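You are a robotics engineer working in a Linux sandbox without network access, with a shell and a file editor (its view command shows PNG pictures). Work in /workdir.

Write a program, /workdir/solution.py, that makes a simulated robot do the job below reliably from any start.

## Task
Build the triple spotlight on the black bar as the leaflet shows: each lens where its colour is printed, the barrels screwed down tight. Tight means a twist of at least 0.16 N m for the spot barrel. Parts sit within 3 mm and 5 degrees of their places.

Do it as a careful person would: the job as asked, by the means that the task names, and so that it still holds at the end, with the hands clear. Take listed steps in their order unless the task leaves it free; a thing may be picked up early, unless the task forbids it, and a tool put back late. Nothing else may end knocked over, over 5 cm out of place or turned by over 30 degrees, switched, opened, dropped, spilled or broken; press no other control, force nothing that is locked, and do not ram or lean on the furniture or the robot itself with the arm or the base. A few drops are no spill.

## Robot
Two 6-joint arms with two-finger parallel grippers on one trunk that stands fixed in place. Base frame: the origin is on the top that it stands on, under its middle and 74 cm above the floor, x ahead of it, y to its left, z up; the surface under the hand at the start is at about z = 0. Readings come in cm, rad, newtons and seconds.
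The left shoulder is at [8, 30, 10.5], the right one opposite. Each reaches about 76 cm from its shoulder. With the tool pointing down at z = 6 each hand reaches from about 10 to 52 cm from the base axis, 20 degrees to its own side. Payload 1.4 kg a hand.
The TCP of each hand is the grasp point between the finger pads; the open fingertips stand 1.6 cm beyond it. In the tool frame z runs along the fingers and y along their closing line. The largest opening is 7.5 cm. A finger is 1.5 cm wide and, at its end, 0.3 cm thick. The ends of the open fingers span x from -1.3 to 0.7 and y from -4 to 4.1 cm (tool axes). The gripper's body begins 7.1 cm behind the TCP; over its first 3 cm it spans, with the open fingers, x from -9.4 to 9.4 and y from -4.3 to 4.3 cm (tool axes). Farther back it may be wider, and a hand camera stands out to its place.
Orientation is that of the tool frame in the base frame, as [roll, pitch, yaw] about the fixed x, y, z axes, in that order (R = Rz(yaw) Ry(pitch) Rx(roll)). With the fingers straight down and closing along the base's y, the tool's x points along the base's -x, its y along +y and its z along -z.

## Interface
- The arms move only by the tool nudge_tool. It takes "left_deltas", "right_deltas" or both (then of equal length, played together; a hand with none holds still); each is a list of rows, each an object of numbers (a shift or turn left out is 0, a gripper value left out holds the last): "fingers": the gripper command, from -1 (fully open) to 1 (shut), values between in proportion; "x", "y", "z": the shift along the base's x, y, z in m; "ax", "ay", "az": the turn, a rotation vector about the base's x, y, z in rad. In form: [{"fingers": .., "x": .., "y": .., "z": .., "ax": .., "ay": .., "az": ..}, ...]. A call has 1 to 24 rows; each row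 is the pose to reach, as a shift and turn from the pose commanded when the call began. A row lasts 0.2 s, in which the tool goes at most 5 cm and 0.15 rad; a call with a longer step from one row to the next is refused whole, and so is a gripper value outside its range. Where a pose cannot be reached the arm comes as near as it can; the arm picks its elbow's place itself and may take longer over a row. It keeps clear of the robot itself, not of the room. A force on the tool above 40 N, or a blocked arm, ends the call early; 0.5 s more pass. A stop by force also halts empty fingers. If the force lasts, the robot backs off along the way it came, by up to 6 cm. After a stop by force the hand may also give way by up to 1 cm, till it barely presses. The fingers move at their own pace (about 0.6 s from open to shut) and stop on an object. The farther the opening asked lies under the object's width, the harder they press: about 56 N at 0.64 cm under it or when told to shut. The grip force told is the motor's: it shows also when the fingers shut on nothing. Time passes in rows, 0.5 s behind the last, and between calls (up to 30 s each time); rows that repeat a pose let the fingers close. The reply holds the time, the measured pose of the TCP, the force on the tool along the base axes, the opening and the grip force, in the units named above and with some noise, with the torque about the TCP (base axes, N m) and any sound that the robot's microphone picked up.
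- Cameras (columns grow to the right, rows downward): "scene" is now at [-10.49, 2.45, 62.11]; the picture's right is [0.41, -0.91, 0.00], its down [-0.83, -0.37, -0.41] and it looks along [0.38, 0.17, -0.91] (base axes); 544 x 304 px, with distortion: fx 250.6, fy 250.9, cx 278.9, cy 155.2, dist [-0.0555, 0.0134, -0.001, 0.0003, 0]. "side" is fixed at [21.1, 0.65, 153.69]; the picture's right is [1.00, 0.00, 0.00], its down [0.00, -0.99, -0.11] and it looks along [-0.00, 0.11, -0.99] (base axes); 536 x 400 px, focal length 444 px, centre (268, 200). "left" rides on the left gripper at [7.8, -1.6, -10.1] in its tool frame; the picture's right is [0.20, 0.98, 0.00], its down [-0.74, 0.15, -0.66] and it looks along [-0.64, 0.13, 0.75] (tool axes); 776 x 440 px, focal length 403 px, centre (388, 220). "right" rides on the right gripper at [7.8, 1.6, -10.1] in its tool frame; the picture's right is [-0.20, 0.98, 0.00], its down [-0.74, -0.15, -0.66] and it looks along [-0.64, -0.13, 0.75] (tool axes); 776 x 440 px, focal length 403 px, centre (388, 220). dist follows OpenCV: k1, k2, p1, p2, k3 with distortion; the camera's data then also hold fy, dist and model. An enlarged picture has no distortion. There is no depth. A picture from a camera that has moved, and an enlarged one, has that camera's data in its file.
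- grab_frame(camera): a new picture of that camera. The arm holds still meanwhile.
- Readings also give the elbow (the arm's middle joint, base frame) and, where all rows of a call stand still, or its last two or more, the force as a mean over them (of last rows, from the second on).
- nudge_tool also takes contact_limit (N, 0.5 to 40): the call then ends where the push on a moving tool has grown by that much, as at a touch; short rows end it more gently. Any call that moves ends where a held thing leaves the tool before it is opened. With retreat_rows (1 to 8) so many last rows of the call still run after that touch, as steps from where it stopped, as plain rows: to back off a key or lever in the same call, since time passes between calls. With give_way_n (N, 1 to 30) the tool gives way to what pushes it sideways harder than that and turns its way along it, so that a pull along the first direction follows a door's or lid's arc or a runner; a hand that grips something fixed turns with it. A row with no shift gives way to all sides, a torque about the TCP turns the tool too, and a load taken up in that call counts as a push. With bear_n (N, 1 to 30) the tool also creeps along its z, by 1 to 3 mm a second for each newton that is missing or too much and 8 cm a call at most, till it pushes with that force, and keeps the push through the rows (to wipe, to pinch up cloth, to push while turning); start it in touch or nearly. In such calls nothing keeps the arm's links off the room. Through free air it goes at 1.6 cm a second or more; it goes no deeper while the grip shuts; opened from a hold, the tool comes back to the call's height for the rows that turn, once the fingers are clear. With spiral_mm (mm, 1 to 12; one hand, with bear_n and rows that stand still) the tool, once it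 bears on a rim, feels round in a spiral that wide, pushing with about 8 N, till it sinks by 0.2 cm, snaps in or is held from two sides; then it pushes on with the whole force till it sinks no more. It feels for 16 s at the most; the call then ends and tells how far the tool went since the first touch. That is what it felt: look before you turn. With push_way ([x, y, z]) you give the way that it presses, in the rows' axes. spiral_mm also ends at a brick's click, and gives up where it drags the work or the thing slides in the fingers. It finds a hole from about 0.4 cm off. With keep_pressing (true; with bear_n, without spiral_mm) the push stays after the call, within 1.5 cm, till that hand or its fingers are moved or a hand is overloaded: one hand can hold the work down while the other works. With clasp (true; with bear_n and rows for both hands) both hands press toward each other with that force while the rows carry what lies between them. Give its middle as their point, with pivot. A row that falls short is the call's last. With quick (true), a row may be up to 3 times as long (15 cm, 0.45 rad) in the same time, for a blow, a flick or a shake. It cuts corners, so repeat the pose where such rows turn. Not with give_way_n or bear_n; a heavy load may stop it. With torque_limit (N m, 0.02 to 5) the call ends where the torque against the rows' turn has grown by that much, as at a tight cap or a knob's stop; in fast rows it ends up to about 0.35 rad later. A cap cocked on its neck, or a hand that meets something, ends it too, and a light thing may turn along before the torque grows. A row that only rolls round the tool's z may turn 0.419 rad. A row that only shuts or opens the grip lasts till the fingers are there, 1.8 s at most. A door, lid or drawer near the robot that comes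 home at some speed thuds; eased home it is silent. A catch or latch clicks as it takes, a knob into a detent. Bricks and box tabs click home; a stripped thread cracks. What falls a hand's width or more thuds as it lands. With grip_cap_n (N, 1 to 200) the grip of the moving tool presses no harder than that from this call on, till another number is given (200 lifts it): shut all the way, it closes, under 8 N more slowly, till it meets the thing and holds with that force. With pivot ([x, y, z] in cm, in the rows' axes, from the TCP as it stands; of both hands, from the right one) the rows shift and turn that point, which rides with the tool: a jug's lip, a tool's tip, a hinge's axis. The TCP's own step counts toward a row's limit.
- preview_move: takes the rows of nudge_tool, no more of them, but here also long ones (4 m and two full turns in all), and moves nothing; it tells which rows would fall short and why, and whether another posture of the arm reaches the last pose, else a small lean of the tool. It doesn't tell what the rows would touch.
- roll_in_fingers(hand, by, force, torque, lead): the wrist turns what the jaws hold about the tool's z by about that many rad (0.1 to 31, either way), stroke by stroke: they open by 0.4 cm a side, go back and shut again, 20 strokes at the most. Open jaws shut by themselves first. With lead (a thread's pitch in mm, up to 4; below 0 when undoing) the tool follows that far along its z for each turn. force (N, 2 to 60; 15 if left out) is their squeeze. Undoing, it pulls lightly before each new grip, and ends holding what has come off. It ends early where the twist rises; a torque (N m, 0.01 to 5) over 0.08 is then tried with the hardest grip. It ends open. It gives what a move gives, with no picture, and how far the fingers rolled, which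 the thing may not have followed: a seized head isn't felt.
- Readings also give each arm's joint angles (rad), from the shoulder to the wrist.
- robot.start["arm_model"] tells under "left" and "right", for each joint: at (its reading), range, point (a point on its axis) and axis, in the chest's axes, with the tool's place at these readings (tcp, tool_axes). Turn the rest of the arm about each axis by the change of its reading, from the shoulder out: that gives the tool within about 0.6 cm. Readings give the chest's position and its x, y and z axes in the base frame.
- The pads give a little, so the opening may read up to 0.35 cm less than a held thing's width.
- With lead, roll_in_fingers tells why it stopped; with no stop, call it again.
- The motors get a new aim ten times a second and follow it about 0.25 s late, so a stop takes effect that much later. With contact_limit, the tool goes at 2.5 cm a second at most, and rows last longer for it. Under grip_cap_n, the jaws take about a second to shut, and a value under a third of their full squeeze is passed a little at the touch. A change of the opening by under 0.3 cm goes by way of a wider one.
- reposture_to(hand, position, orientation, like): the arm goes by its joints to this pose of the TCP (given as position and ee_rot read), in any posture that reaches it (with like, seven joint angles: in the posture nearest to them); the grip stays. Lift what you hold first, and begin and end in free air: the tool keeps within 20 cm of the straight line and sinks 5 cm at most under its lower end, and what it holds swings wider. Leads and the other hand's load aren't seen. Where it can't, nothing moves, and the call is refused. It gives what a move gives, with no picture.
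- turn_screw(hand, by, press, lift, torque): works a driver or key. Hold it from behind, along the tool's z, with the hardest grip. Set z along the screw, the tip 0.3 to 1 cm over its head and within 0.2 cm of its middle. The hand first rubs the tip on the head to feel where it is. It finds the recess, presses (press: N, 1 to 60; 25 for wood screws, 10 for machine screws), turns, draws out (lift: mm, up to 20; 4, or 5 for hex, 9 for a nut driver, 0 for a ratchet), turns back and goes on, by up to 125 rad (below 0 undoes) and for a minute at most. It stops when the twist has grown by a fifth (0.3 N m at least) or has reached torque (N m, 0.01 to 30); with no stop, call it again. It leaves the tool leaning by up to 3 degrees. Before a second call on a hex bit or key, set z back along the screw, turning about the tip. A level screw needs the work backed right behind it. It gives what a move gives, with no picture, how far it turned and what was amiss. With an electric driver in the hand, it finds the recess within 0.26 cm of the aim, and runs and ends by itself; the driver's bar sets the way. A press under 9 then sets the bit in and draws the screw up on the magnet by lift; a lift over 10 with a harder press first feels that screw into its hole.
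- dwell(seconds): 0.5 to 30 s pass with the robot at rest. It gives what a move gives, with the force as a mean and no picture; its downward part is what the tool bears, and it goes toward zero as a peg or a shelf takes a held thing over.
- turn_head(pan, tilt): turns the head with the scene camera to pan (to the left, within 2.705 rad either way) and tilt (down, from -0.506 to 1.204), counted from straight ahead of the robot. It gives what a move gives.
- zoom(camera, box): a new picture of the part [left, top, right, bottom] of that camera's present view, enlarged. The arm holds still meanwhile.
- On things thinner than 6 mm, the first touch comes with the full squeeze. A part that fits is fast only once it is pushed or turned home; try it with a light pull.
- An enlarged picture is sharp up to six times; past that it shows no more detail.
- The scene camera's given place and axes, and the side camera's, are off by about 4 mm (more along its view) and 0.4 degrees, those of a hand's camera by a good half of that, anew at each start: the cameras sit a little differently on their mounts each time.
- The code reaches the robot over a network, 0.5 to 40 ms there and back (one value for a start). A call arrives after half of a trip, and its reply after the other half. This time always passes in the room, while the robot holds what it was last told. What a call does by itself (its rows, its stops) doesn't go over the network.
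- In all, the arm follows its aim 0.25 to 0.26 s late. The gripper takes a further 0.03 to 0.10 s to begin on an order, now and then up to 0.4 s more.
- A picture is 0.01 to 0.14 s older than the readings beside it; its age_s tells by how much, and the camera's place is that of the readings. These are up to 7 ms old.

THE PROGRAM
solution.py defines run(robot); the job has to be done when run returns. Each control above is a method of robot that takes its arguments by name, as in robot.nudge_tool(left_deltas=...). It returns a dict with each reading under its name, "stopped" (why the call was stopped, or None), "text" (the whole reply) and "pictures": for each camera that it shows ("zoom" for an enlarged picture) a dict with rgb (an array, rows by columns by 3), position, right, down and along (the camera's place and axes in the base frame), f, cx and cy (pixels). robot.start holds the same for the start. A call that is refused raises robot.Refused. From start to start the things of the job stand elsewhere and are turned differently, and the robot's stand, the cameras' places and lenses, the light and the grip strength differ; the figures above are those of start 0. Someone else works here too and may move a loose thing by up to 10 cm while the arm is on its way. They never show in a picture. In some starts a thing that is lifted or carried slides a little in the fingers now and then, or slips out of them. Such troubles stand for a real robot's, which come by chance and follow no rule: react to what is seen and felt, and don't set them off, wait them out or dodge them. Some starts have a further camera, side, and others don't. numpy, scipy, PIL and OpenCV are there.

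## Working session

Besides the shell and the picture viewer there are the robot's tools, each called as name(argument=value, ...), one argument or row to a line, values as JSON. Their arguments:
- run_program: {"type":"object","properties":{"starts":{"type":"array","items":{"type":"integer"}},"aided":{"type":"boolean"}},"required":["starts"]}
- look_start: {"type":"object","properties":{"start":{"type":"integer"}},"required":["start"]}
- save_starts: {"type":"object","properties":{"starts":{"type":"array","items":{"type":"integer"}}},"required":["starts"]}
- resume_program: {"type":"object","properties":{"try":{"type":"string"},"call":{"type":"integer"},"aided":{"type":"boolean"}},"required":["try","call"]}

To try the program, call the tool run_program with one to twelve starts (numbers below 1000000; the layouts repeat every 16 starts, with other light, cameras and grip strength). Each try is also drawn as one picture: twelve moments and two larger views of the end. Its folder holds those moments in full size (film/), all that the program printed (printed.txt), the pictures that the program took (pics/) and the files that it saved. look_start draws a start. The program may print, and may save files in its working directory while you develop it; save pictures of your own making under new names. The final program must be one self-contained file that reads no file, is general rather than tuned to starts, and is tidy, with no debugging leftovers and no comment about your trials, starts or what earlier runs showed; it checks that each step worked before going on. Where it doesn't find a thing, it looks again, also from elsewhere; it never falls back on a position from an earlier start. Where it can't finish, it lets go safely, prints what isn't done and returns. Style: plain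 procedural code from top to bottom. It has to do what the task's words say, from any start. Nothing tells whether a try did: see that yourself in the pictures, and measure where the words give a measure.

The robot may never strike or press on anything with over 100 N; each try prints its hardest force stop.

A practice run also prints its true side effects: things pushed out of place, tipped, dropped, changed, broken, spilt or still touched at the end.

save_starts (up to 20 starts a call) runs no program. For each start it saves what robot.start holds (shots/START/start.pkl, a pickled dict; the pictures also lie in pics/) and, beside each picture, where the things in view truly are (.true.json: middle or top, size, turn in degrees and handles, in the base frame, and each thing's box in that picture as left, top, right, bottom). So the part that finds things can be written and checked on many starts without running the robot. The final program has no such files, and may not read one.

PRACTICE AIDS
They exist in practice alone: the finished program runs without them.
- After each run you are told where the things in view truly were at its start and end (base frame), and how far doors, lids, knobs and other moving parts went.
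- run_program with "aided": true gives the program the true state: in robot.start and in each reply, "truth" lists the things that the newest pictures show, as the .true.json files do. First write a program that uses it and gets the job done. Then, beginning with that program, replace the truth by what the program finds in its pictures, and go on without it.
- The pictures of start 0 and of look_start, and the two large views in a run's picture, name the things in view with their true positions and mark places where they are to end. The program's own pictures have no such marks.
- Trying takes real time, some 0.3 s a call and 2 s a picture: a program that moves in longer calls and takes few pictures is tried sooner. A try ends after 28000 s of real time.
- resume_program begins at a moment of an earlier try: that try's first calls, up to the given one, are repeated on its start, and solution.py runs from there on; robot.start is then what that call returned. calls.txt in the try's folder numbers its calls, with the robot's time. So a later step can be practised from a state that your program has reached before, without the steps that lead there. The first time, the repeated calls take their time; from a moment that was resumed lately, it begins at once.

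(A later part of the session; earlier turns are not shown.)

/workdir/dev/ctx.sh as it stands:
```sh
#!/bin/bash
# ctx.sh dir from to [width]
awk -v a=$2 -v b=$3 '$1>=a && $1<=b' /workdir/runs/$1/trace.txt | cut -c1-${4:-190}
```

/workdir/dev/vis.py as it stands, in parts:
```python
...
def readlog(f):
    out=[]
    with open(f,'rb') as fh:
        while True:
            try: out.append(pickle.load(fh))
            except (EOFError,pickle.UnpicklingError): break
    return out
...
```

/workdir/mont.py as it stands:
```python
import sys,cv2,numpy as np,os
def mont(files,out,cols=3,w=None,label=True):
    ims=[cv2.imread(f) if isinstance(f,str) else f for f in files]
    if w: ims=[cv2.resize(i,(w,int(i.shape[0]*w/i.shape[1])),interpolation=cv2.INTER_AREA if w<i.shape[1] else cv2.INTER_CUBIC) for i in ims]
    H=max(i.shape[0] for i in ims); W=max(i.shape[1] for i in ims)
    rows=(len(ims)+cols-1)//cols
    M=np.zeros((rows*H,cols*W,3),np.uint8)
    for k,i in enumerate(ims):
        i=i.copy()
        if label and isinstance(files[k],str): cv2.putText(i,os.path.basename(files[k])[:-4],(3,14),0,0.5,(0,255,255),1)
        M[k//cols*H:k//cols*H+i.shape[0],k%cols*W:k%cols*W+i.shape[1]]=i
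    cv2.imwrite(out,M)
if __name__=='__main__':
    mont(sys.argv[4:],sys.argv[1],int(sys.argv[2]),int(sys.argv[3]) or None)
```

```bash
cd /workdir; ls runs | tail -15; grep -n "approach\b.*cup\|!!" runs/022_start57/trace.txt | cut -c1-170 | head -50
```

```text
021_start39
021_start40
021_start42
022_start49
022_start50
022_start51
022_start52
022_start53
022_start54
022_start57
022_start58
022_start59
022_start61
022_start62
022_start63
46: 162   !! pick_up a sink was lost from sight []
126: 309   !! pick_up the fingers missed a led []
172: 371  approach left ('cup', None) at [19.4 33.9] seat 2 spot None cost 0.1 tilt 0 head 5.76->5.89  t=632 real=824
198: 392  approach left ('cup', None) at [19.3 19.9] seat 1 spot None cost 0.1 tilt 0 head 0.00->0.00  t=667 real=873
228: 418  approach left ('cup', None) at [64.3 33.1] seat 0 spot [20.  2.  0.] cost 3.4 tilt 0.6 head 0.39->5.24  t=706 real=931
256: 443  approach right ('cup', None) at [20.6  1.4] seat 0 spot None cost 0.1 tilt 0 head 1.31->6.15  t=756 real=990
261: 449  approach right ('cup', None) at [20.7 -0.1] seat 0 spot None cost 0.2 tilt 0 head 1.31->2.49  t=770 real=1007
360: 544    !! measure the bar is no longer where it was [lens 0.85,bar 0.48,lens 0.83,bar 0.47]
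361: 544   !! mount the bar is no longer where it was []
453: 647    !! measure the bar is no longer where it was [lens 0.83,bar 0.46,lens 0.84,bar 0.46]
454: 647   !! mount the bar is no longer where it was []
564: 766    !! measure the bar is no longer where it was [barrel 0.72,bar 0.38,barrel 0.73,bar 0.41]
565: 766   !! mount the bar is no longer where it was []
600: 815    !! measure the bar is no longer where it was [barrel 0.74,bar 0.45,barrel 0.76,bar 0.43]
601: 815   !! mount the bar is no longer where it was []
636: 864    !! measure the bar is no longer where it was [barrel 0.74,bar 0.50,barrel 0.76,bar 0.49]
637: 864   !! mount the bar is no longer where it was []
905:1117    !! measure the bar is no longer where it was [barrel 0.89,bar 0.36,barrel 0.89,bar 0.36]
906:1117   !! mount the bar is no longer where it was []
945:1172    !! measure the bar is no longer where it was [barrel 0.73,bar 0.46,barrel 0.72,bar 0.42]
946:1172   !! mount the bar is no longer where it was []
```

```bash
cd /workdir; grep -n "approach\b.*cup\|!!" runs/022_start59/trace.txt | cut -c1-170 | head -50; ls runs/022_start59 | head -20; ls runs/022_start59/pics | head
```

```text
123: 233  approach left ('cup', None) at [22.5 16.9] seat 2 spot None cost 0.1 tilt 0 head 5.63->5.89  t=374 real=551
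128: 238   !! pick_up a cup was lost from sight []
132: 266  approach left ('cup', None) at [29.8 17.5] seat 2 spot None cost 0.2 tilt 0 head 5.11->5.11  t=396 real=597
150: 294  approach right ('cup', None) at [31.2 11.7] seat 0 spot None cost 0.3 tilt 0 head 3.01->6.68  t=454 real=672
153: 301  approach right ('cup', None) at [32.4  9.5] seat 0 spot None cost 0.8 tilt 0.2 head 1.18->6.68  t=476 real=696
178: 345  approach right ('cup', None) at [9.5 3.7] seat 1 spot None cost 1.6 tilt 0 head 1.18->6.94  t=559 real=837
181: 348  approach right ('cup', None) at [11.7  1.7] seat 1 spot None cost 0.6 tilt 0 head 1.18->6.94  t=564 real=844
271: 492   !! mount a lens does not sit as it should []
300: 569   !! approach a lens is no longer where it was []
306: 602   !! approach a lens is no longer where it was []
312: 635   !! approach a lens is no longer where it was []
318: 668   !! approach a lens is no longer where it was []
324: 701   !! approach a lens is no longer where it was []
330: 734   !! approach a lens is no longer where it was []
calls.txt
film
film.png
log.pkl
o0008.jpg
o0010.jpg
o0039.jpg
o0043.jpg
o0045.jpg
o0047.jpg
o0052.jpg
o0054.jpg
o0056.jpg
o0058.jpg
o0060.jpg
o0062.jpg
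o0064.jpg
o0068.jpg
o0072.jpg
o0074.jpg
000_left.json
000_left.png
000_right.json
000_right.png
000_scene.json
000_scene.png
000_side.json
000_side.png
002_zoom.json
002_zoom.png
```

```bash
cd /workdir; dev/ctx.sh 022_start57 371 475 200
```

```text
 371   inspect [bar 0.60,led 0.70,bar 0.68,led 0.71] [ 0.4  0.2 -0.5 -0.5 -0.4 -0.2] bias [ 1.3 -1.4  0.3 -3.5]
 371  approach left ('cup', None) at [19.4 33.9] seat 2 spot None cost 0.1 tilt 0 head 5.76->5.89  t=632 real=824
 372   send left {} F [3.1, 0.1, 1.6] M [0.01, 0.1, 0.06]  ['stops so far: 1, the hardest at 40 N']
 374   sight_loose True [cup 0.95,cup 0.95] change [ 5.3 -4.6  0.   0.   0.  -0. ] bias [-0.3 -1.1  0.3  0.4]
 374  approach True
 374  pick_up 
 375   send left {} F [0.0, -0.9, 1.7] M [0.02, 0.05, 0.05]  ['stops so far: 1, the hardest at 40 N']
 376   sight_loose True [cup 0.91,cup 0.87] change [ 0.1 -0.1  0.   0.   0.  -0. ] bias [-0.6 -1.6  0.3 -0.1]
 377   send left {} F [0.4, 0.2, 1.4] M [0.02, 0.07, 0.02]  ['stops so far: 1, the hardest at 40 N']
 378   sight_loose True [cup 0.86,cup 0.87] change [ 0.1 -0.1  0.  -0.   0.  -0. ] bias [-0.6 -1.6  0.3 -0.2]
 379    send left {'grip_cap_n': 25} F [0.4, -0.3, 2.7] M [0.03, 0.08, 0.03]  ['stops so far: 1, the hardest at 40 N']
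 379   grip True 4.32
 380   send left {} F [0.4, -1.2, -1.8] M [0.02, -0.06, 0.03]  ['stops so far: 1, the hardest at 40 N']
 380  mount 
 381   send left {} F [2.5, -1.2, 1.8] M [-0.08, 0.1, -0.03]  ['stops so far: 1, the hardest at 40 N']
 382   measure [cup 0.91,bar 0.72] rel [ 1.6 -2.3 38.2  0.7 -1.1  0. ] inhand [ 0.3 -0.1 -0.6 -0.1 -0.4 -0. ] bar [-0.2  2.2] bias [ 0.7 -1.9  0.7 -0.1]
 383   send left {} F [-0.5, -0.1, 1.3] M [0.09, 0.05, 0.02]  ['stops so far: 1, the hardest at 40 N']
 384   measure [cup 0.85,bar 0.54] rel [ 2.7  4.4  6.3  0.   0.9 -0. ] inhand [-0.4  0.2  0.6  0.3  0.2  0. ] bar [-1.8  2. ] bias [ 0.4 -1.6  0.2 -0.4]
 385   send left {} F [-0.2, -1.9, 1.4] M [0.09, 0.05, 0.07]  ['stops so far: 1, the hardest at 40 N']
 386   measure [cup 0.82,bar 0.58] rel [ 0.2  0.4  8.6 -0.2 -0.  -0.3] inhand [-0.1  0.   0.1 -0.   0.1 -0. ] bar [-0.2 -0.6] bias [ 0.4 -1.8 -0.   0.5]
 387    send left {} F [0.2, -0.6, 3.2] M [0.06, 0.01, 0.04]  ['stops so far: 1, the hardest at 40 N']
 387   sink_by 0.96 went 0.84 F [0.2, -0.6, 3.2]
 388   measure [cup 0.81,bar 0.61] rel [-0.4  1.2  0.1 -0.3  0.1 -0.4] inhand [ 0.  -0.  -0.  -0.1  0.  -0. ] bar [-0.2 -0. ] bias [ 0.2 -1.9 -0.2  0.1]
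 389   send left {} F [-0.6, 0.2, 0.9] M [-0.03, -0.05, 0.01]  ['stops so far: 1, the hardest at 40 N']
 390   send left {} F [-1.2, 0.4, 0.0] M [0.02, 0.02, 0.0]  ['stops so far: 1, the hardest at 40 N']
 391   send left {} F [-0.8, -1.0, -1.6] M [0.02, -0.08, 0.04]  ['stops so far: 1, the hardest at 40 N']
 392   inspect [bar 0.70,cup 0.84,bar 0.70,cup 0.83] [  0.6   1.1   1.3   0.1  -1.3 -82.7] bias [ 1.3 -1.6  0.5  0.7]
 392  approach left ('cup', None) at [19.3 19.9] seat 1 spot None cost 0.1 tilt 0 head 0.00->0.00  t=667 real=873
 393   send left {} F [-1.0, 1.0, 2.0] M [0.05, 0.01, -0.04]  ['stops so far: 1, the hardest at 40 N']
 395   sight_loose True [cup 0.94,cup 0.94] change [ 0.3 -2.2  0.  -0.   0.  -0.2] bias [ 0.2 -1.1  0.5  0. ]
 395  approach True
 395  pick_up 
 396   send left {} F [1.4, -1.3, 0.9] M [0.07, -0.01, 0.04]  ['stops so far: 1, the hardest at 40 N']
 397   sight_loose True [cup 0.93,cup 0.93] change [ 1.2  0.6  0.  -0.  -0.  -0. ] bias [ 0.3 -1.4  0.5 -0.2]
 398   send left {} F [-0.1, -1.7, 1.6] M [0.07, 0.01, 0.06]  ['stops so far: 1, the hardest at 40 N']
 399   sight_loose True [cup 0.91,cup 0.91] change [-0.1 -0.1  0.   0.  -0.  -0. ] bias [ 0.3 -1.5  0.5 -0.2]
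 400    send left {'grip_cap_n': 25} F [-0.7, -0.4, 3.8] M [0.07, -0.02, 0.03]  ['stops so far: 1, the hardest at 40 N']
 400   grip True 4.29
 401   send left {} F [-0.2, -0.6, -2.1] M [0.01, -0.06, 0.0]  ['stops so far: 1, the hardest at 40 N']
 401  mount 
 402   send left {} F [0.4, 0.4, 0.7] M [0.02, 0.07, -0.01]  ['stops so far: 1, the hardest at 40 N']
 403   measure [cup 0.92,bar 0.66] rel [ 0.1  0.8 36.4  1.   0.3  0.1] inhand [ 0.9  0.2 -0.3  0.1 -0.6  0. ] bar [-0.   0.3] bias [ 0.4 -0.7  0.7 -1.2]
 404   send left {} F [1.5, -0.5, 1.6] M [0.06, 0.02, 0.02]  ['stops so far: 1, the hardest at 40 N']
 405   measure [cup 0.91,bar 0.55] rel [-0.3  1.5  5.   0.1  0.6 -0.7] inhand [-0.3 -0.1  0.4  0.   0.3 -0. ] bar [-0.8 -0.8] bias [ 0.4 -1.   0.1 -2.1]
 406   send left {} F [1.2, -1.5, 0.8] M [0.1, 0.02, 0.04]  ['stops so far: 1, the hardest at 40 N']
 407   measure [cup 0.88,bar 0.54] rel [-0.8  0.7  3.4  0.6  0.8  0.2] inhand [ 0.1  0.  -0.1 -0.1 -0.1  0. ] bar [0.6 0.1] bias [ 0.3 -0.5  0.1 -2.4]
 408   send left {} F [1.0, -1.1, 1.2] M [0.09, 0.02, 0.01]  ['stops so far: 1, the hardest at 40 N']
 409   measure [cup 0.92,bar 0.52] rel [ 1.2  1.4  6.3  0.1  0.7 -0. ] inhand [ 0.1 -0.  -0.  -0.1 -0.  -0. ] bar [-0.3  0.6] bias [-0.1  0.   0.2 -2.1]
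 410   send left {} F [0.4, -1.2, 2.0] M [0.1, 0.01, 0.03]  ['stops so far: 1, the hardest at 40 N']
 411   measure [cup 0.90,bar 0.53] rel [ 0.5  0.6  8.5  0.2 -0.3  0.1] inhand [ 0.  0.  0. -0. -0.  0.] bar [ 0.3 -0. ] bias [ 0.  -0.   0.3 -1.9]
 412    send left {} F [-0.1, -1.0, 1.2] M [0.05, 0.05, 0.07]  ['stops so far: 1, the hardest at 40 N']
 412   sink_by 0.95 went 0.85 F [-0.1, -1.0, 1.2]
 413   measure [cup 0.91,bar 0.54] rel [ 0.3  0.8  0.   0.  -0.1  0.2] inhand [-0.1 -0.   0.1  0.   0.1 -0. ] bar [-0.2 -0.1] bias [-0.2 -0.   0.3 -2. ]
 414   send left {} F [-1.9, 1.2, -2.0] M [0.02, 0.01, -0.04]  ['stops so far: 1, the hardest at 40 N']
 415   send left {} F [0.2, 1.0, 0.0] M [0.03, -0.02, 0.0]  ['stops so far: 1, the hardest at 40 N']
 416   send left {} F [0.0, 0.6, -1.5] M [0.01, -0.05, 0.06]  ['stops so far: 1, the hardest at 40 N']
 418   inspect [bar 0.55,cup 0.93,bar 0.49,bar 0.65,cup 0.87,bar 0.67,cup 0.86] [  0.3  -0.5  -1.6   0.5  -0.9 -89.6] bias [ 0.4 -0.8  0.3 -2.1]
 418  approach left ('cup', None) at [64.3 33.1] seat 0 spot [20.  2.  0.] cost 3.4 tilt 0.6 head 0.39->5.24  t=706 real=931
 420   send left {} F [6.2, -0.3, 1.4] M [0.01, 0.08, 0.02]  ['stops so far: 1, the hardest at 40 N']
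 422   sight_loose True [cup 0.86,cup 0.86] change [-11.3  -8.    0.    0.    0.    0.2] bias [-1.1 -1.1  0.3  2.5]
 422  approach True
 422  pick_up 
 423   send left {} F [0.9, -0.4, 1.5] M [0.01, 0.05, 0.04]  ['stops so far: 1, the hardest at 40 N']
 424   sight_loose True [cup 0.83,cup 0.84] change [-0.1  0.4 -0.   0.  -0.  -0. ] bias [-1.  -1.3  0.3  3.1]
 425   send left {} F [2.1, -0.8, 1.5] M [0.03, 0.07, 0.07]  ['stops so far: 1, the hardest at 40 N']
 426   sight_loose True [cup 0.84,cup 0.84] change [-0.   0.2 -0.   0.  -0.   0. ] bias [-1.  -1.3  0.3  3.2]
 427   send left {} F [-0.4, 0.0, 0.6] M [0.0, 0.03, 0.02]  ['stops so far: 1, the hardest at 40 N']
 428   sight_loose True [cup 0.83,cup 0.83] change [ 0.  -0.2  0.  -0.  -0.  -0. ] bias [-1.  -1.4  0.3  3.3]
 429   send left {} F [0.4, -1.3, 2.6] M [0.02, 0.07, 0.03]  ['stops so far: 1, the hardest at 40 N']
 430   sight_loose True [cup 0.83,cup 0.83] change [ 0.   0.1 -0.   0.   0.   0. ] bias [-1.  -1.4  0.3  3.4]
 431   send left {} F [0.0, 0.4, 0.9] M [0.05, 0.07, 0.09]  ['stops so far: 1, the hardest at 40 N']
 432   sight_loose True [cup 0.81,cup 0.81] change [-0.1 -0.1  0.  -0.   0.  -0. ] bias [-1.  -1.4  0.3  3.4]
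 433    send left {'grip_cap_n': 25} F [0.9, 0.1, 2.5] M [-0.01, 0.07, 0.07]  ['stops so far: 1, the hardest at 40 N']
 433   grip True 4.32
 434   send left {} F [-1.8, 0.2, -1.2] M [0.02, -0.09, 0.0]  ['stops so far: 1, the hardest at 40 N']
 434  set_down 
 436   send left {} F [-0.1, -0.5, 1.9] M [0.06, -0.01, 0.03]  ['stops so far: 1, the hardest at 40 N']
 438   send left {} F [0.0, -0.3, 2.2] M [0.1, 0.03, 0.05]  ['stops so far: 1, the hardest at 40 N']
 439    send left {} F [-0.3, 0.3, 1.5] M [0.06, 0.01, 0.05]  ['stops so far: 1, the hardest at 40 N']
 439   sink_by 0.70 went 0.69 F [-0.3, 0.3, 1.5]
 440    send left {} F [-1.4, 0.1, 5.2] M [0.14, 0.02, 0.01]  ['stops so far: 1, the hardest at 40 N']
 440   sink_by 0.70 went 0.16 F [-1.4, 0.1, 5.2]
 441   send left {} F [-1.2, 1.0, 1.0] M [0.03, 0.0, 0.03]  ['stops so far: 1, the hardest at 40 N']
 442   send left {} F [1.2, 1.1, -0.3] M [0.0, -0.03, 0.01]  ['stops so far: 1, the hardest at 40 N']
 443   send left {} F [1.0, -0.5, -1.3] M [-0.06, -0.04, 0.03]  ['stops so far: 1, the hardest at 40 N']
 443  approach right ('cup', None) at [20.6  1.4] seat 0 spot None cost 0.1 tilt 0 head 1.31->6.15  t=756 real=990
 445   send left {} F [-0.6, -1.7, -1.8] M [0.09, 0.0, 0.04]  ['stops so far: 1, the hardest at 40 N']
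 447   send right {} F [1.5, 3.8, 1.7] M [-0.04, 0.0, -0.04]  ['stops so far: 1, the hardest at 40 N']
 449   sight_loose True [cup 0.95,cup 0.95] change [ 4.4  2.   0.  -0.   0.  -0.1] bias [-0.2 -2.1  0.  -3.2]
 449  approach False
 449  approach right ('cup', None) at [20.7 -0.1] seat 0 spot None cost 0.2 tilt 0 head 1.31->2.49  t=770 real=1007
 450   send right {} F [-0.2, 1.3, 2.1] M [-0.09, -0.01, -0.03]  ['stops so far: 1, the hardest at 40 N']
 452   sight_loose True [cup 0.93,cup 0.94] change [ 1.7  0.2  0.  -0.  -0.   0. ] bias [-0.4 -2.1  0.  -2.4]
 452  approach True
 452  pick_up 
 453   send right {} F [0.5, 0.3, 2.5] M [-0.06, 0.06, 0.03]  ['stops so far: 1, the hardest at 40 N']
 454   sight_loose True [cup 0.89,cup 0.89] change [-2.3  3.7  0.   0.   0.  -0. ] bias [ 0.2 -2.7 -0.  -3.4]
 455   send right {} F [0.0, 0.0, 1.9] M [-0.05, 0.13, 0.07]  ['stops so far: 1, the hardest at 40 N']
 456   sight_loose True [cup 0.89,cup 0.89] change [-0.1  0.2 -0.  -0.   0.   0. ] bias [ 0.3 -2.6 -0.  -3.5]
 457   send right {} F [0.2, 0.8, 1.7] M [-0.03, 0.04, 0.05]  ['stops so far: 1, the hardest at 40 N']
 458   sight_loose True [cup 0.89,cup 0.89] change [-0.1 -0.1 -0.   0.  -0.   0. ] bias [ 0.2 -2.6 -0.  -3.4]
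 459    send right {'grip_cap_n': 25} F [0.9, -1.8, 3.4] M [0.01, 0.05, 0.0]  ['stops so far: 1, the hardest at 40 N']
 459   grip True 4.29
 460   send right {} F [0.5, 0.8, -2.2] M [0.09, -0.04, 0.03]  ['stops so far: 1, the hardest at 40 N']
 460  mount 
 462   send right {} F [0.0, -0.2, 2.2] M [-0.04, 0.0, -0.05]  ['stops so far: 1, the hardest at 40 N']
 463   measure [cup 0.88,bar 0.76] rel [19.1 13.9 42.3  1.3 -0.7  3.5] inhand [ 1.6  1.8 -0.   0.4 -0.7  0. ] bar [-21.9  -5.6] bias [ 0.9 -2.6  3.6 -0.6]
 464   send right {} F [0.1, -0.3, 2.0] M [0.01, 0.06, 0.05]  ['stops so far: 1, the hardest at 40 N']
 465   measure [cup 0.91,bar 0.70] rel [-1.1 -2.6 10.1  0.7  0.1 -0.2] inhand [-0.1 -0.   0.1  0.   0.1  0. ] bar [1.4 1.5] bias [ 1.6 -2.2  3.4 -1.7]
 466   send right {} F [0.0, -0.5, 1.6] M [-0.01, 0.08, 0.05]  ['stops so far: 1, the hardest at 40 N']
 467   measure [cup 0.91,bar 0.69] rel [-1.4 -1.3  9.9  0.  -0.  -0.2] inhand [-0.  -0.1  0.1 -0.   0.  -0. ] bar [ 0.1 -0.2] bias [ 1.7 -2.2  3.3 -1.9]
 468   send right {} F [0.2, -0.3, 1.4] M [-0.02, 0.08, 0.06]  ['stops so far: 1, the hardest at 40 N']
 469   measure [cup 0.89,bar 0.71] rel [-0.3 -1.8  7.9  0.3  0.   0.1] inhand [-0.  -0.   0.   0.   0.1 -0. ] bar [ 0.4 -0.1] bias [ 1.9 -2.2  3.2 -1.9]
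 470   send right {} F [0.7, -1.4, 1.0] M [-0.05, 0.04, 0.09]  ['stops so far: 1, the hardest at 40 N']
 471   measure [cup 0.92,bar 0.73] rel [-0.7 -1.7  7.4 -0.   0.4  0.1] inhand [ 0.   0.1 -0.1  0.  -0.   0. ] bar [-0.2  0.4] bias [ 2.  -2.1  3.3 -1.9]
 472    send right {} F [-0.6, 0.6, 3.9] M [-0.06, 0.12, 0.05]  ['stops so far: 1, the hardest at 40 N']
 472   sink_by 0.84 went 0.55 F [-0.6, 0.6, 3.9]
 473   measure [cup 0.85,bar 0.70] rel [-1.2 -1.9  3.3 -0.8  0.7  0.1] inhand [-0.1 -0.2  0.2 -0.2  0.  -0. ] bar [-0.  -0.1] bias [ 1.5 -2.1  3.4 -0.7]
 474   send right {} F [-0.4, -0.2, 2.6] M [-0.02, 0.02, -0.02]  ['stops so far: 1, the hardest at 40 N']
 475   send right {} F [0.4, -1.8, -1.6] M [0.1, -0.01, 0.01]  ['stops so far: 1, the hardest at 40 N']
```

```bash
cd /workdir; cat > dev/truth.py <<'E'
import sys; sys.path.insert(0,'/workdir/dev')
from vis import *
log=readlog('/workdir/runs/'+sys.argv[1]+'/log.pkl'); a,b=int(sys.argv[2]),int(sys.argv[3]); pat=sys.argv[4] if len(sys.argv)>4 else ''
last=None
for i,(n,k,r) in enumerate(log):
    if a<=i<=b and n!='note':
        t=sorted((x['name'][-6:],tuple(x.get('centre',x.get('top'))),x.get('yaw')) for x in r.get('truth',[]) if pat in x['name'])
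        if t!=last and t: print(i,n,t); last=t
E
python3 dev/truth.py 022_start57 371 475 cup | cut -c1-200; python3 -c "
import sys; sys.path.insert(0,'/workdir/dev')
from vis import *
log=readlog('/workdir/runs/022_start57/log.pkl')
print(log[0][2]['truth'])"
```

```text
371 zoom [('or cup', (19.3, 19.5, 1.2), 18.0), ('or cup', (19.3, 33.3, 1.2), -142.0), ('or cup', (63.0, 32.1, 1.2), 144.0)]
380 nudge_tool [('or cup', (19.3, 19.5, 1.2), 18.0), ('or cup', (19.5, 33.3, 3.9), -142.0), ('or cup', (63.0, 32.1, 1.2), 144.0)]
381 nudge_tool [('or cup', (19.3, 19.5, 1.2), 18.0), ('or cup', (33.4, 16.0, 10.9), -135.0), ('or cup', (63.0, 32.1, 1.2), 144.0)]
383 nudge_tool [('or cup', (19.3, 19.5, 1.2), 18.0), ('or cup', (33.4, 16.6, 7.7), -135.0), ('or cup', (63.0, 32.1, 1.2), 144.0)]
385 nudge_tool [('or cup', (19.3, 19.5, 1.2), 18.0), ('or cup', (33.2, 16.2, 7.9), -135.0), ('or cup', (63.0, 32.1, 1.2), 144.0)]
387 nudge_tool [('or cup', (19.3, 19.5, 1.2), 18.0), ('or cup', (33.1, 16.2, 7.1), -135.0), ('or cup', (63.0, 32.1, 1.2), 144.0)]
400 nudge_tool [('or cup', (19.3, 19.6, 1.2), 18.0), ('or cup', (33.1, 16.2, 7.1), -135.0), ('or cup', (63.0, 32.1, 1.2), 144.0)]
401 nudge_tool [('or cup', (19.5, 19.4, 3.9), 18.0), ('or cup', (33.1, 16.2, 7.1), -135.0), ('or cup', (63.0, 32.1, 1.2), 144.0)]
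402 nudge_tool [('or cup', (33.1, 6.3, 10.8), 19.0), ('or cup', (33.1, 16.2, 7.1), -135.0), ('or cup', (63.0, 32.1, 1.2), 144.0)]
404 nudge_tool [('or cup', (33.1, 6.2, 7.8), 18.0), ('or cup', (33.1, 16.2, 7.1), -135.0), ('or cup', (63.0, 32.1, 1.2), 144.0)]
406 nudge_tool [('or cup', (33.0, 6.1, 7.6), 19.0), ('or cup', (33.1, 16.2, 7.1), -135.0), ('or cup', (63.0, 32.1, 1.2), 144.0)]
408 nudge_tool [('or cup', (33.1, 6.2, 7.9), 19.0), ('or cup', (33.1, 16.2, 7.1), -135.0), ('or cup', (63.0, 32.1, 1.2), 144.0)]
410 nudge_tool [('or cup', (33.1, 6.2, 8.1), 19.0), ('or cup', (33.1, 16.2, 7.1), -135.0), ('or cup', (63.0, 32.1, 1.2), 144.0)]
412 nudge_tool [('or cup', (33.1, 6.2, 7.2), 19.0), ('or cup', (33.1, 16.2, 7.1), -135.0), ('or cup', (63.0, 32.1, 1.2), 144.0)]
415 nudge_tool [('or cup', (33.1, 6.2, 7.1), 19.0), ('or cup', (33.1, 16.2, 7.1), -135.0), ('or cup', (63.0, 32.1, 1.2), 144.0)]
433 nudge_tool [('or cup', (33.1, 6.2, 7.1), 19.0), ('or cup', (33.1, 16.2, 7.1), -135.0), ('or cup', (63.1, 32.1, 1.2), 144.0)]
434 nudge_tool [('or cup', (33.1, 6.2, 7.1), 19.0), ('or cup', (33.1, 16.2, 7.1), -135.0), ('or cup', (62.8, 32.1, 2.8), 143.0)]
435 nudge_tool [('or cup', (33.1, 6.2, 7.1), 19.0), ('or cup', (33.1, 16.2, 7.1), -135.0), ('or cup', (36.4, 21.1, 14.1), 121.0)]
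436 nudge_tool [('or cup', (19.1, 1.8, 9.3), 61.0), ('or cup', (33.1, 6.2, 7.1), 19.0), ('or cup', (33.1, 16.2, 7.1), -135.0)]
438 nudge_tool [('or cup', (19.8, 2.0, 1.9), 61.0), ('or cup', (33.1, 6.2, 7.1), 19.0), ('or cup', (33.1, 16.2, 7.1), -135.0)]
439 nudge_tool [('or cup', (19.8, 2.0, 1.2), 61.0), ('or cup', (33.1, 6.2, 7.1), 19.0), ('or cup', (33.1, 16.2, 7.1), -135.0)]
440 nudge_tool [('or cup', (20.1, 1.4, 1.2), 61.0), ('or cup', (33.1, 6.2, 7.1), 19.0), ('or cup', (33.1, 16.2, 7.1), -135.0)]
459 nudge_tool [('or cup', (20.2, 1.4, 1.2), 62.0), ('or cup', (33.1, 6.2, 7.1), 19.0), ('or cup', (33.1, 16.2, 7.1), -135.0)]
460 nudge_tool [('or cup', (20.3, 1.5, 3.3), 62.0), ('or cup', (33.1, 6.2, 7.1), 19.0), ('or cup', (33.1, 16.2, 7.1), -135.0)]
461 nudge_tool [('or cup', (32.7, -1.7, 11.4), 129.0), ('or cup', (33.1, 6.2, 7.1), 19.0), ('or cup', (33.1, 16.2, 7.1), -135.0)]
462 nudge_tool [('or cup', (32.7, -1.6, 11.4), 129.0), ('or cup', (33.1, 6.2, 7.1), 19.0), ('or cup', (33.1, 16.2, 7.1), -135.0)]
464 nudge_tool [('or cup', (33.1, 6.2, 7.1), 19.0), ('or cup', (33.1, 16.2, 7.1), -135.0), ('or cup', (33.5, -4.2, 8.3), 126.0)]
466 nudge_tool [('or cup', (33.1, 6.2, 7.1), 19.0), ('or cup', (33.1, 16.2, 7.1), -135.0), ('or cup', (33.3, -4.1, 8.3), 126.0)]
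468 nudge_tool [('or cup', (33.1, 6.2, 7.1), 19.0), ('or cup', (33.1, 16.2, 7.1), -135.0), ('or cup', (33.4, -4.0, 8.1), 126.0)]
470 nudge_tool [('or cup', (33.1, 6.2, 7.1), 19.0), ('or cup', (33.1, 16.2, 7.1), -135.0), ('or cup', (33.4, -4.1, 8.0), 126.0)]
472 nudge_tool [('or cup', (33.1, 6.2, 7.1), 19.0), ('or cup', (33.1, 16.2, 7.1), -135.0), ('or cup', (33.4, -4.1, 7.5), 126.0)]
475 nudge_tool [('or cup', (33.1, 6.2, 7.1), 19.0), ('or cup', (33.1, 16.2, 7.1), -135.0), ('or cup', (33.4, -4.1, 8.7), 126.0)]
[{'name': 'ceiling bar', 'centre': [33.2, 6.1, 1.7], 'size': [31.0, 8.5, 3.4], 'yaw': 90.0, 'tilt': 0, 'foot_top_z': [0.0, 3.4]}, {'name': 'heat sink', 'centre': [13.3, 10.8, 1.8], 'size': [4.2, 4.2, 3.6], 'yaw': -142.0, 'tilt': 0, 'foot_top_z': [0.0, 3.6]}, {'name': 'led module', 'centre': [42.4, 35.0, 0.6], 'size': [4.0, 4.0, 1.2], 'yaw': -67.0, 'tilt': 0, 'foot_top_z': [0.0, 1.2]}, {'name': 'reflector cup', 'centre': [19.3, 19.5, 1.2], 'size': [4.4, 4.4, 2.3], 'yaw': 18.0, 'tilt': 0, 'foot_top_z': [0.0, 2.3]}, {'name': 'amber lens', 'centre': [43.7, -11.9, 0.6], 'size': [4.4, 4.4, 1.2], 'yaw': -137.0, 'tilt': 0, 'foot_top_z': [0.0, 1.2]}, {'name': 'heat sink', 'centre': [19.4, 52.1, 1.8], 'size': [4.2, 4.2, 3.6], 'yaw': 160.0, 'tilt': 0, 'foot_top_z': [0.0, 3.6]}, {'name': 'led module', 'centre': [34.3, 46.4, 0.6], 'size': [4.0, 4.0, 1.2], 'yaw': 169.0, 'tilt': 0, 'foot_top_z': [0.0, 1.2]}, {'name': 'reflector cup', 'centre': [19.3, 33.3, 1.2], 'size': [4.4, 4.4, 2.3], 'yaw': -142.0, 'tilt': 0, 'foot_top_z': [0.0, 2.3]}, {'name': 'white lens', 'centre': [39.3, -46.7, 0.6], 'size': [4.4, 4.4, 1.2], 'yaw': -99.0, 'tilt': 0, 'foot_top_z': [0.0, 1.2]}, {'name': 'heat sink', 'centre': [22.4, 7.5, 1.8], 'size': [4.2, 4.2, 3.6], 'yaw': 4.0, 'tilt': 0, 'foot_top_z': [0.0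, 3.6]}, {'name': 'led module', 'centre': [51.2, 41.2, 0.6], 'size': [4.0, 4.0, 1.2], 'yaw': -107.0, 'tilt': 0, 'foot_top_z': [0.0, 1.2]}, {'name': 'reflector cup', 'centre': [63.0, 32.1, 1.2], 'size': [4.4, 4.4, 2.3], 'yaw': 144.0, 'tilt': 0, 'foot_top_z': [0.0, 2.3]}, {'name': 'blue lens', 'centre': [20.9, -16.8, 0.6], 'size': [4.4, 4.4, 1.2], 'yaw': 111.0, 'tilt': 0, 'foot_top_z': [0.0, 1.2]}, {'name': 'spot barrel', 'centre': [10.6, -4.4, 3.5], 'size': [5.6, 5.6, 7.0], 'yaw': 28.0, 'tilt': 0, 'foot_top_z': [0.0, 7.0]}, {'name': 'spot barrel', 'centre': [44.6, -36.3, 3.5], 'size': [5.6, 5.6, 7.0], 'yaw': -141.0, 'tilt': 0, 'foot_top_z': [0.0, 7.0]}, {'name': 'spot barrel', 'centre': [20.6, -41.0, 3.5], 'size': [5.6, 5.6, 7.0], 'yaw': -60.0, 'tilt': 0, 'foot_top_z': [0.0, 7.0]}]
```

```bash
cd /workdir; cat > dev/ctx.sh <<'E'
#!/bin/bash
# ctx.sh dir from to [width]
awk -v a=$2 -v b=$3 '$1>=a && $1<=b' /workdir/runs/$1/trace.txt | grep -v "send.*\['stops so far[^']*'\]$" | cut -c1-${4:-190}
E
dev/ctx.sh 022_start57 474 545 200; python3 dev/truth.py 022_start57 475 545 cup | cut -c1-200
```

```text
 477   measure [cup 0.88,bar 0.63] rel [ 0.4 -1.   7.9  0.  -0.2  0.1] inhand [ 0.   0.  -0.1  0.  -0.  -0. ] bar [-0.1  0. ] bias [ 1.2 -2.3  3.4 -0.7]
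 479   measure [cup 0.93,bar 0.66] rel [-0.5 -1.6  6.   0.2 -0.2 -0. ] inhand [ 0.   0.1 -0.1  0.1 -0.1  0. ] bar [-0.2  0.2] bias [ 1.2 -2.2  3.5 -0.2]
 481   measure [cup 0.92,bar 0.67] rel [-1.2 -0.9  7.5 -0.5  0.  -0.1] inhand [-0. -0.  0.  0.  0.  0.] bar [ 0.3 -0.7] bias [ 1.1 -2.5  3.4 -0.4]
 483   measure [cup 0.91,bar 0.66] rel [-0.2 -1.8  8.2  0.   0.2  0.1] inhand [-0. -0.  0. -0.  0. -0.] bar [-0.2  0.5] bias [ 1.1 -2.3  3.5 -0.5]
 484   send right {'bear_n': 8, 'spiral_mm': 3, 'push_way': [0, 0, -1]} F [-0.4, 0.2, 3.7] M [-0.04, 0.05, 0.03]  ['the right tool went since the first touch: [-0.29, -0.04, -0.44]', 'stops so far: 1,
 485   measure [cup 0.82,bar 0.69] rel [-1.1 -0.6 -1.3 -1.  -1.7  0.1] inhand [-0.   0.1  0.6  1.3 -0.3 -0. ] bar [-1.   0.1] bias [ 1.7 -2.   3.6 -0.4]
 489   inspect [bar 0.65,cup 0.96,bar 0.78,cup 0.97] [ -1.1  -0.2  -0.7   0.4  -0.2 -21.9] bias [ 0.5 -2.9  3.4 -0.8]
 489  approach left ('lens', 'blue') at [ 21.2 -16.4] seat 2 spot None cost 0.6 tilt 0 head 3.01->5.89  t=845 real=1127
 496   sight_loose True [lens 0.68,lens 0.66] change [ 5.8  1.9  0.   0.  -0.   0.2] bias [ 0.9 -0.9  0.3 -5.4]
 496  approach True
 496  pick_up 
 498   sight_loose True [lens 0.96,lens 0.96] change [-1.7 -1.1  0.  -0.   0.   0. ] bias [ 0.9 -0.1  0.3 -7.1]
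 500   sight_loose True [lens 0.95,lens 0.95] change [-0.4 -0.1  0.   0.   0.  -0. ] bias [ 0.8 -0.2  0.3 -5.7]
 502   sight_loose True [lens 0.97,lens 0.97] change [ 0.  0.  0. -0. -0. -0.] bias [ 0.8 -0.3  0.3 -5.7]
 504   sight_loose True [lens 0.95,lens 0.95] change [-0.1  0.1  0.   0.   0.  -0. ] bias [ 0.7 -0.3  0.3 -5.8]
 506   sight_loose True [lens 0.96,lens 0.96] change [ 0.2 -0.1  0.  -0.   0.   0. ] bias [ 0.7 -0.3  0.3 -5.9]
 507   grip True 4.26
 508  mount 
 511   measure [lens 0.84,bar 0.66] rel [-9.3 19.3 41.2  0.3 -0.8  0.2] inhand [-0.6  0.5 -0.6  0.1 -0.4 -0. ] bar [20.3  6.2] bias [ 0.2 -0.1  0.7 -0.7]
 513   measure [lens 0.83,bar 0.61] rel [ 0.6 -0.2 10.3 -0.3  0.4  0.1] inhand [ 0.2 -0.   0.5 -0.   0.1  0. ] bar [-0.2 -1.4] bias [0.7 0.1 1.  1.1]
 515   measure [lens 0.83,bar 0.62] rel [-0.5 -0.6  7.8  0.   0.1  0.2] inhand [ 0.  0.  0. -0. -0. -0.] bar [-0.4  0. ] bias [0.7 0.2 1.  1.3]
 517   measure [lens 0.82,bar 0.60] rel [-0.1  0.1  6.5 -0.   0.4  0.1] inhand [ 0.   0.   0.   0.1 -0.  -0. ] bar [ 0.1 -0.1] bias [0.8 0.1 1.  1.4]
 518   sink_by 0.85 went 0.15 F [2.7, -1.6, 10.4]
 519   measure [lens 0.83,bar 0.61] rel [-0.3 -0.   4.9 -0.   0.2  0. ] inhand [-0.  0. -0. -0. -0. -0.] bar [-0.   0.1] bias [0.7 0.3 1.  1.6]
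 523   measure [lens 0.84,bar 0.61] rel [ 0.1 -0.8  6.5  0.2 -0.  -0.2] inhand [-0.  0. -0.  0.  0. -0.] bar [-0.1 -0.1] bias [0.7 0.2 0.9 1.3]
 525   measure [lens 0.84,bar 0.60] rel [-1.2 -0.2  6.1 -0.   0.4  0.2] inhand [ 0. -0.  0. -0.  0.  0.] bar [-0.1  0.1] bias [ 0.8 -0.1  0.8  1.3]
 527   measure [lens 0.84,bar 0.63] rel [-0.6 -0.4  6.9 -0.1 -0.1  0.3] inhand [ 0.  0. -0.  0. -0. -0.] bar [0.3 0.1] bias [0.7 0.2 1.  1.4]
 529   measure [lens 0.84,bar 0.62] rel [ 0.4 -0.7  5.4  0.   0.2 -0. ] inhand [-0. -0.  0. -0.  0. -0.] bar [ 0.1 -0.2] bias [ 0.8 -0.   0.9  1. ]
 530   send left {'bear_n': 8, 'spiral_mm': 3, 'push_way': [0, 0, -1]} F [3.0, -0.8, 11.6] M [-0.09, 0.08, 0.06]  ['the left tool went since the first touch: [-0.05, 0.02, -0.07]', 'stops so far: 1, t
 531   measure [lens 0.86,bar 0.63] rel [ 1.6  0.5  3.3  2.5  0.1 -0.5] inhand [-0.  0. -0.  0.  0. -0.] bar [-1.8  0.8] bias [ 0.3 -0.1  0.9  1.5]
 535   measure [lens 0.85,bar 0.52] rel [ 1.9  0.3  4.3 -1.2  1.   0.2] inhand [ 0.  -0.   0.   0.  -0.1  0. ] bar [ 1.1 -1.6] bias [ 0.8 -1.2  1.1  0.9]
 537   measure [lens 0.85,bar 0.51] rel [ 0.2 -0.5  4.9 -0.  -0.2 -0.2] inhand [ 0.  0.  0. -0. -0. -0.] bar [-0.3  0.2] bias [ 0.7 -1.2  0.8  1.1]
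 538   sink_by 0.69 went 0.08 F [1.9, -0.9, 8.1]
 539   measure [lens 0.85,bar 0.56] rel [ 0.3 -0.2  3.8  0.3 -0.3 -0.2] inhand [ 0.  0.  0. -0.  0. -0.] bar [-0.2  0.2] bias [ 0.6 -1.2  0.8  1.3]
 544    !! measure the bar is no longer where it was [lens 0.85,bar 0.48,lens 0.83,bar 0.47]
 544   !! mount the bar is no longer where it was []
 544  withdraw 
475 nudge_tool [('or cup', (33.1, 6.2, 7.1), 19.0), ('or cup', (33.1, 16.2, 7.1), -135.0), ('or cup', (33.4, -4.1, 8.7), 126.0)]
476 nudge_tool [('or cup', (33.1, 6.2, 7.1), 19.0), ('or cup', (33.1, 16.2, 7.1), -135.0), ('or cup', (33.4, -4.0, 8.0), 126.0)]
478 nudge_tool [('or cup', (33.1, 6.2, 7.1), 19.0), ('or cup', (33.1, 16.2, 7.1), -135.0), ('or cup', (33.4, -4.1, 7.8), 126.0)]
480 nudge_tool [('or cup', (33.1, 6.2, 7.1), 19.0), ('or cup', (33.1, 16.2, 7.1), -135.0), ('or cup', (33.3, -4.1, 7.9), 126.0)]
482 nudge_tool [('or cup', (33.1, 6.2, 7.1), 19.0), ('or cup', (33.1, 16.2, 7.1), -135.0), ('or cup', (33.5, -4.1, 8.0), 126.0)]
484 nudge_tool [('or cup', (33.1, 6.2, 7.1), 19.0), ('or cup', (33.1, 16.2, 7.1), -135.0), ('or cup', (33.2, -4.1, 7.1), 126.0)]
487 nudge_tool [('or cup', (33.1, 6.2, 7.1), 19.0), ('or cup', (33.1, 16.2, 7.1), -135.0), ('or cup', (33.4, -4.1, 7.1), 127.0)]
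490 nudge_tool [('or cup', (33.1, 6.2, 7.1), 19.0), ('or cup', (33.1, 16.2, 7.1), -135.0), ('or cup', (33.3, -4.1, 7.1), 127.0)]
518 nudge_tool [('or cup', (33.1, 6.2, 7.1), 19.0), ('or cup', (33.1, 16.2, 7.0), -135.0), ('or cup', (33.3, -4.1, 7.1), 127.0)]
521 nudge_tool [('or cup', (33.1, 6.2, 7.1), 19.0), ('or cup', (33.1, 16.2, 7.1), -135.0), ('or cup', (33.3, -4.1, 7.1), 127.0)]
530 nudge_tool [('or cup', (32.9, 16.1, 7.1), -135.0), ('or cup', (33.1, 6.2, 7.1), 19.0), ('or cup', (33.3, -4.1, 7.1), 127.0)]
533 nudge_tool [('or cup', (32.9, 16.1, 7.6), -134.0), ('or cup', (33.1, 6.2, 7.1), 19.0), ('or cup', (33.3, -4.1, 7.1), 127.0)]
534 nudge_tool [('or cup', (33.1, 6.2, 7.1), 19.0), ('or cup', (33.1, 16.2, 7.2), -134.0), ('or cup', (33.3, -4.1, 7.1), 127.0)]
536 nudge_tool [('or cup', (33.1, 6.2, 7.1), 19.0), ('or cup', (33.2, 16.2, 7.2), -134.0), ('or cup', (33.3, -4.1, 7.1), 127.0)]
538 nudge_tool [('or cup', (33.1, 6.2, 7.1), 19.0), ('or cup', (33.2, 16.1, 7.1), -134.0), ('or cup', (33.3, -4.1, 7.1), 127.0)]
541 nudge_tool [('or cup', (33.1, 6.2, 7.1), 19.0), ('or cup', (33.3, -4.1, 7.1), 127.0), ('or cup', (33.3, 16.1, 8.1), -134.0)]
542 nudge_tool [('or cup', (33.1, 6.2, 7.1), 19.0), ('or cup', (33.3, -4.1, 7.1), 127.0), ('or cup', (33.3, 16.1, 7.3), -134.0)]
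544 zoom [('or cup', (33.1, 6.2, 7.1), 19.0), ('or cup', (33.3, -4.1, 7.1), 127.0), ('or cup', (33.3, 16.1, 7.2), -134.0)]
```

```bash
cd /workdir; python3 dev/truth.py 022_start57 505 560 "blue" | cut -c1-200; python3 dev/truth.py 022_start57 505 560 "bar" | cut -c1-100|head -3; cd runs/022_start57; python3 ../../mont.py /tmp/m.png 2 776 o0517.jpg o0519.jpg o0531.jpg o0539.jpg
```

```text
505 nudge_tool [('e lens', (20.9, -16.8, 0.6), 111.0)]
507 nudge_tool [('e lens', (20.9, -16.7, 0.6), 111.0)]
508 nudge_tool [('e lens', (20.9, -16.9, 3.0), 110.0)]
509 nudge_tool [('e lens', (32.0, -0.3, 13.9), -172.0)]
510 nudge_tool [('e lens', (33.4, 14.2, 12.6), -85.0)]
512 nudge_tool [('e lens', (33.1, 16.2, 9.3), -85.0)]
514 nudge_tool [('e lens', (33.2, 16.2, 9.1), -85.0)]
516 nudge_tool [('e lens', (33.2, 16.2, 8.9), -85.0)]
518 nudge_tool [('e lens', (33.2, 16.2, 8.8), -85.0)]
521 nudge_tool [('e lens', (33.2, 16.2, 9.7), -85.0)]
522 nudge_tool [('e lens', (33.2, 16.3, 8.9), -85.0)]
524 nudge_tool [('e lens', (33.3, 16.2, 8.9), -85.0)]
526 nudge_tool [('e lens', (33.2, 16.2, 9.0), -85.0)]
528 nudge_tool [('e lens', (33.1, 16.3, 8.8), -85.0)]
530 nudge_tool [('e lens', (33.0, 16.2, 8.6), -85.0)]
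532 nudge_tool [('e lens', (33.0, 16.1, 8.6), -85.0)]
533 nudge_tool [('e lens', (32.9, 16.2, 9.2), -85.0)]
534 nudge_tool [('e lens', (33.0, 16.2, 8.7), -85.0)]
536 nudge_tool [('e lens', (33.2, 16.2, 8.8), -85.0)]
538 nudge_tool [('e lens', (33.2, 16.1, 8.7), -85.0)]
541 nudge_tool [('e lens', (33.3, 16.1, 9.7), -85.0)]
542 nudge_tool [('e lens', (33.3, 16.1, 8.8), -85.0)]
546 nudge_tool [('e lens', (33.4, 16.1, 14.1), -85.0)]
549 nudge_tool [('e lens', (14.7, 47.0, 15.8), -1.0)]
505 nudge_tool [('barrel', (10.6, -4.4, 3.5), 28.0), ('barrel', (20.6, -41.0, 3.5), -60.0), ('barrel
```

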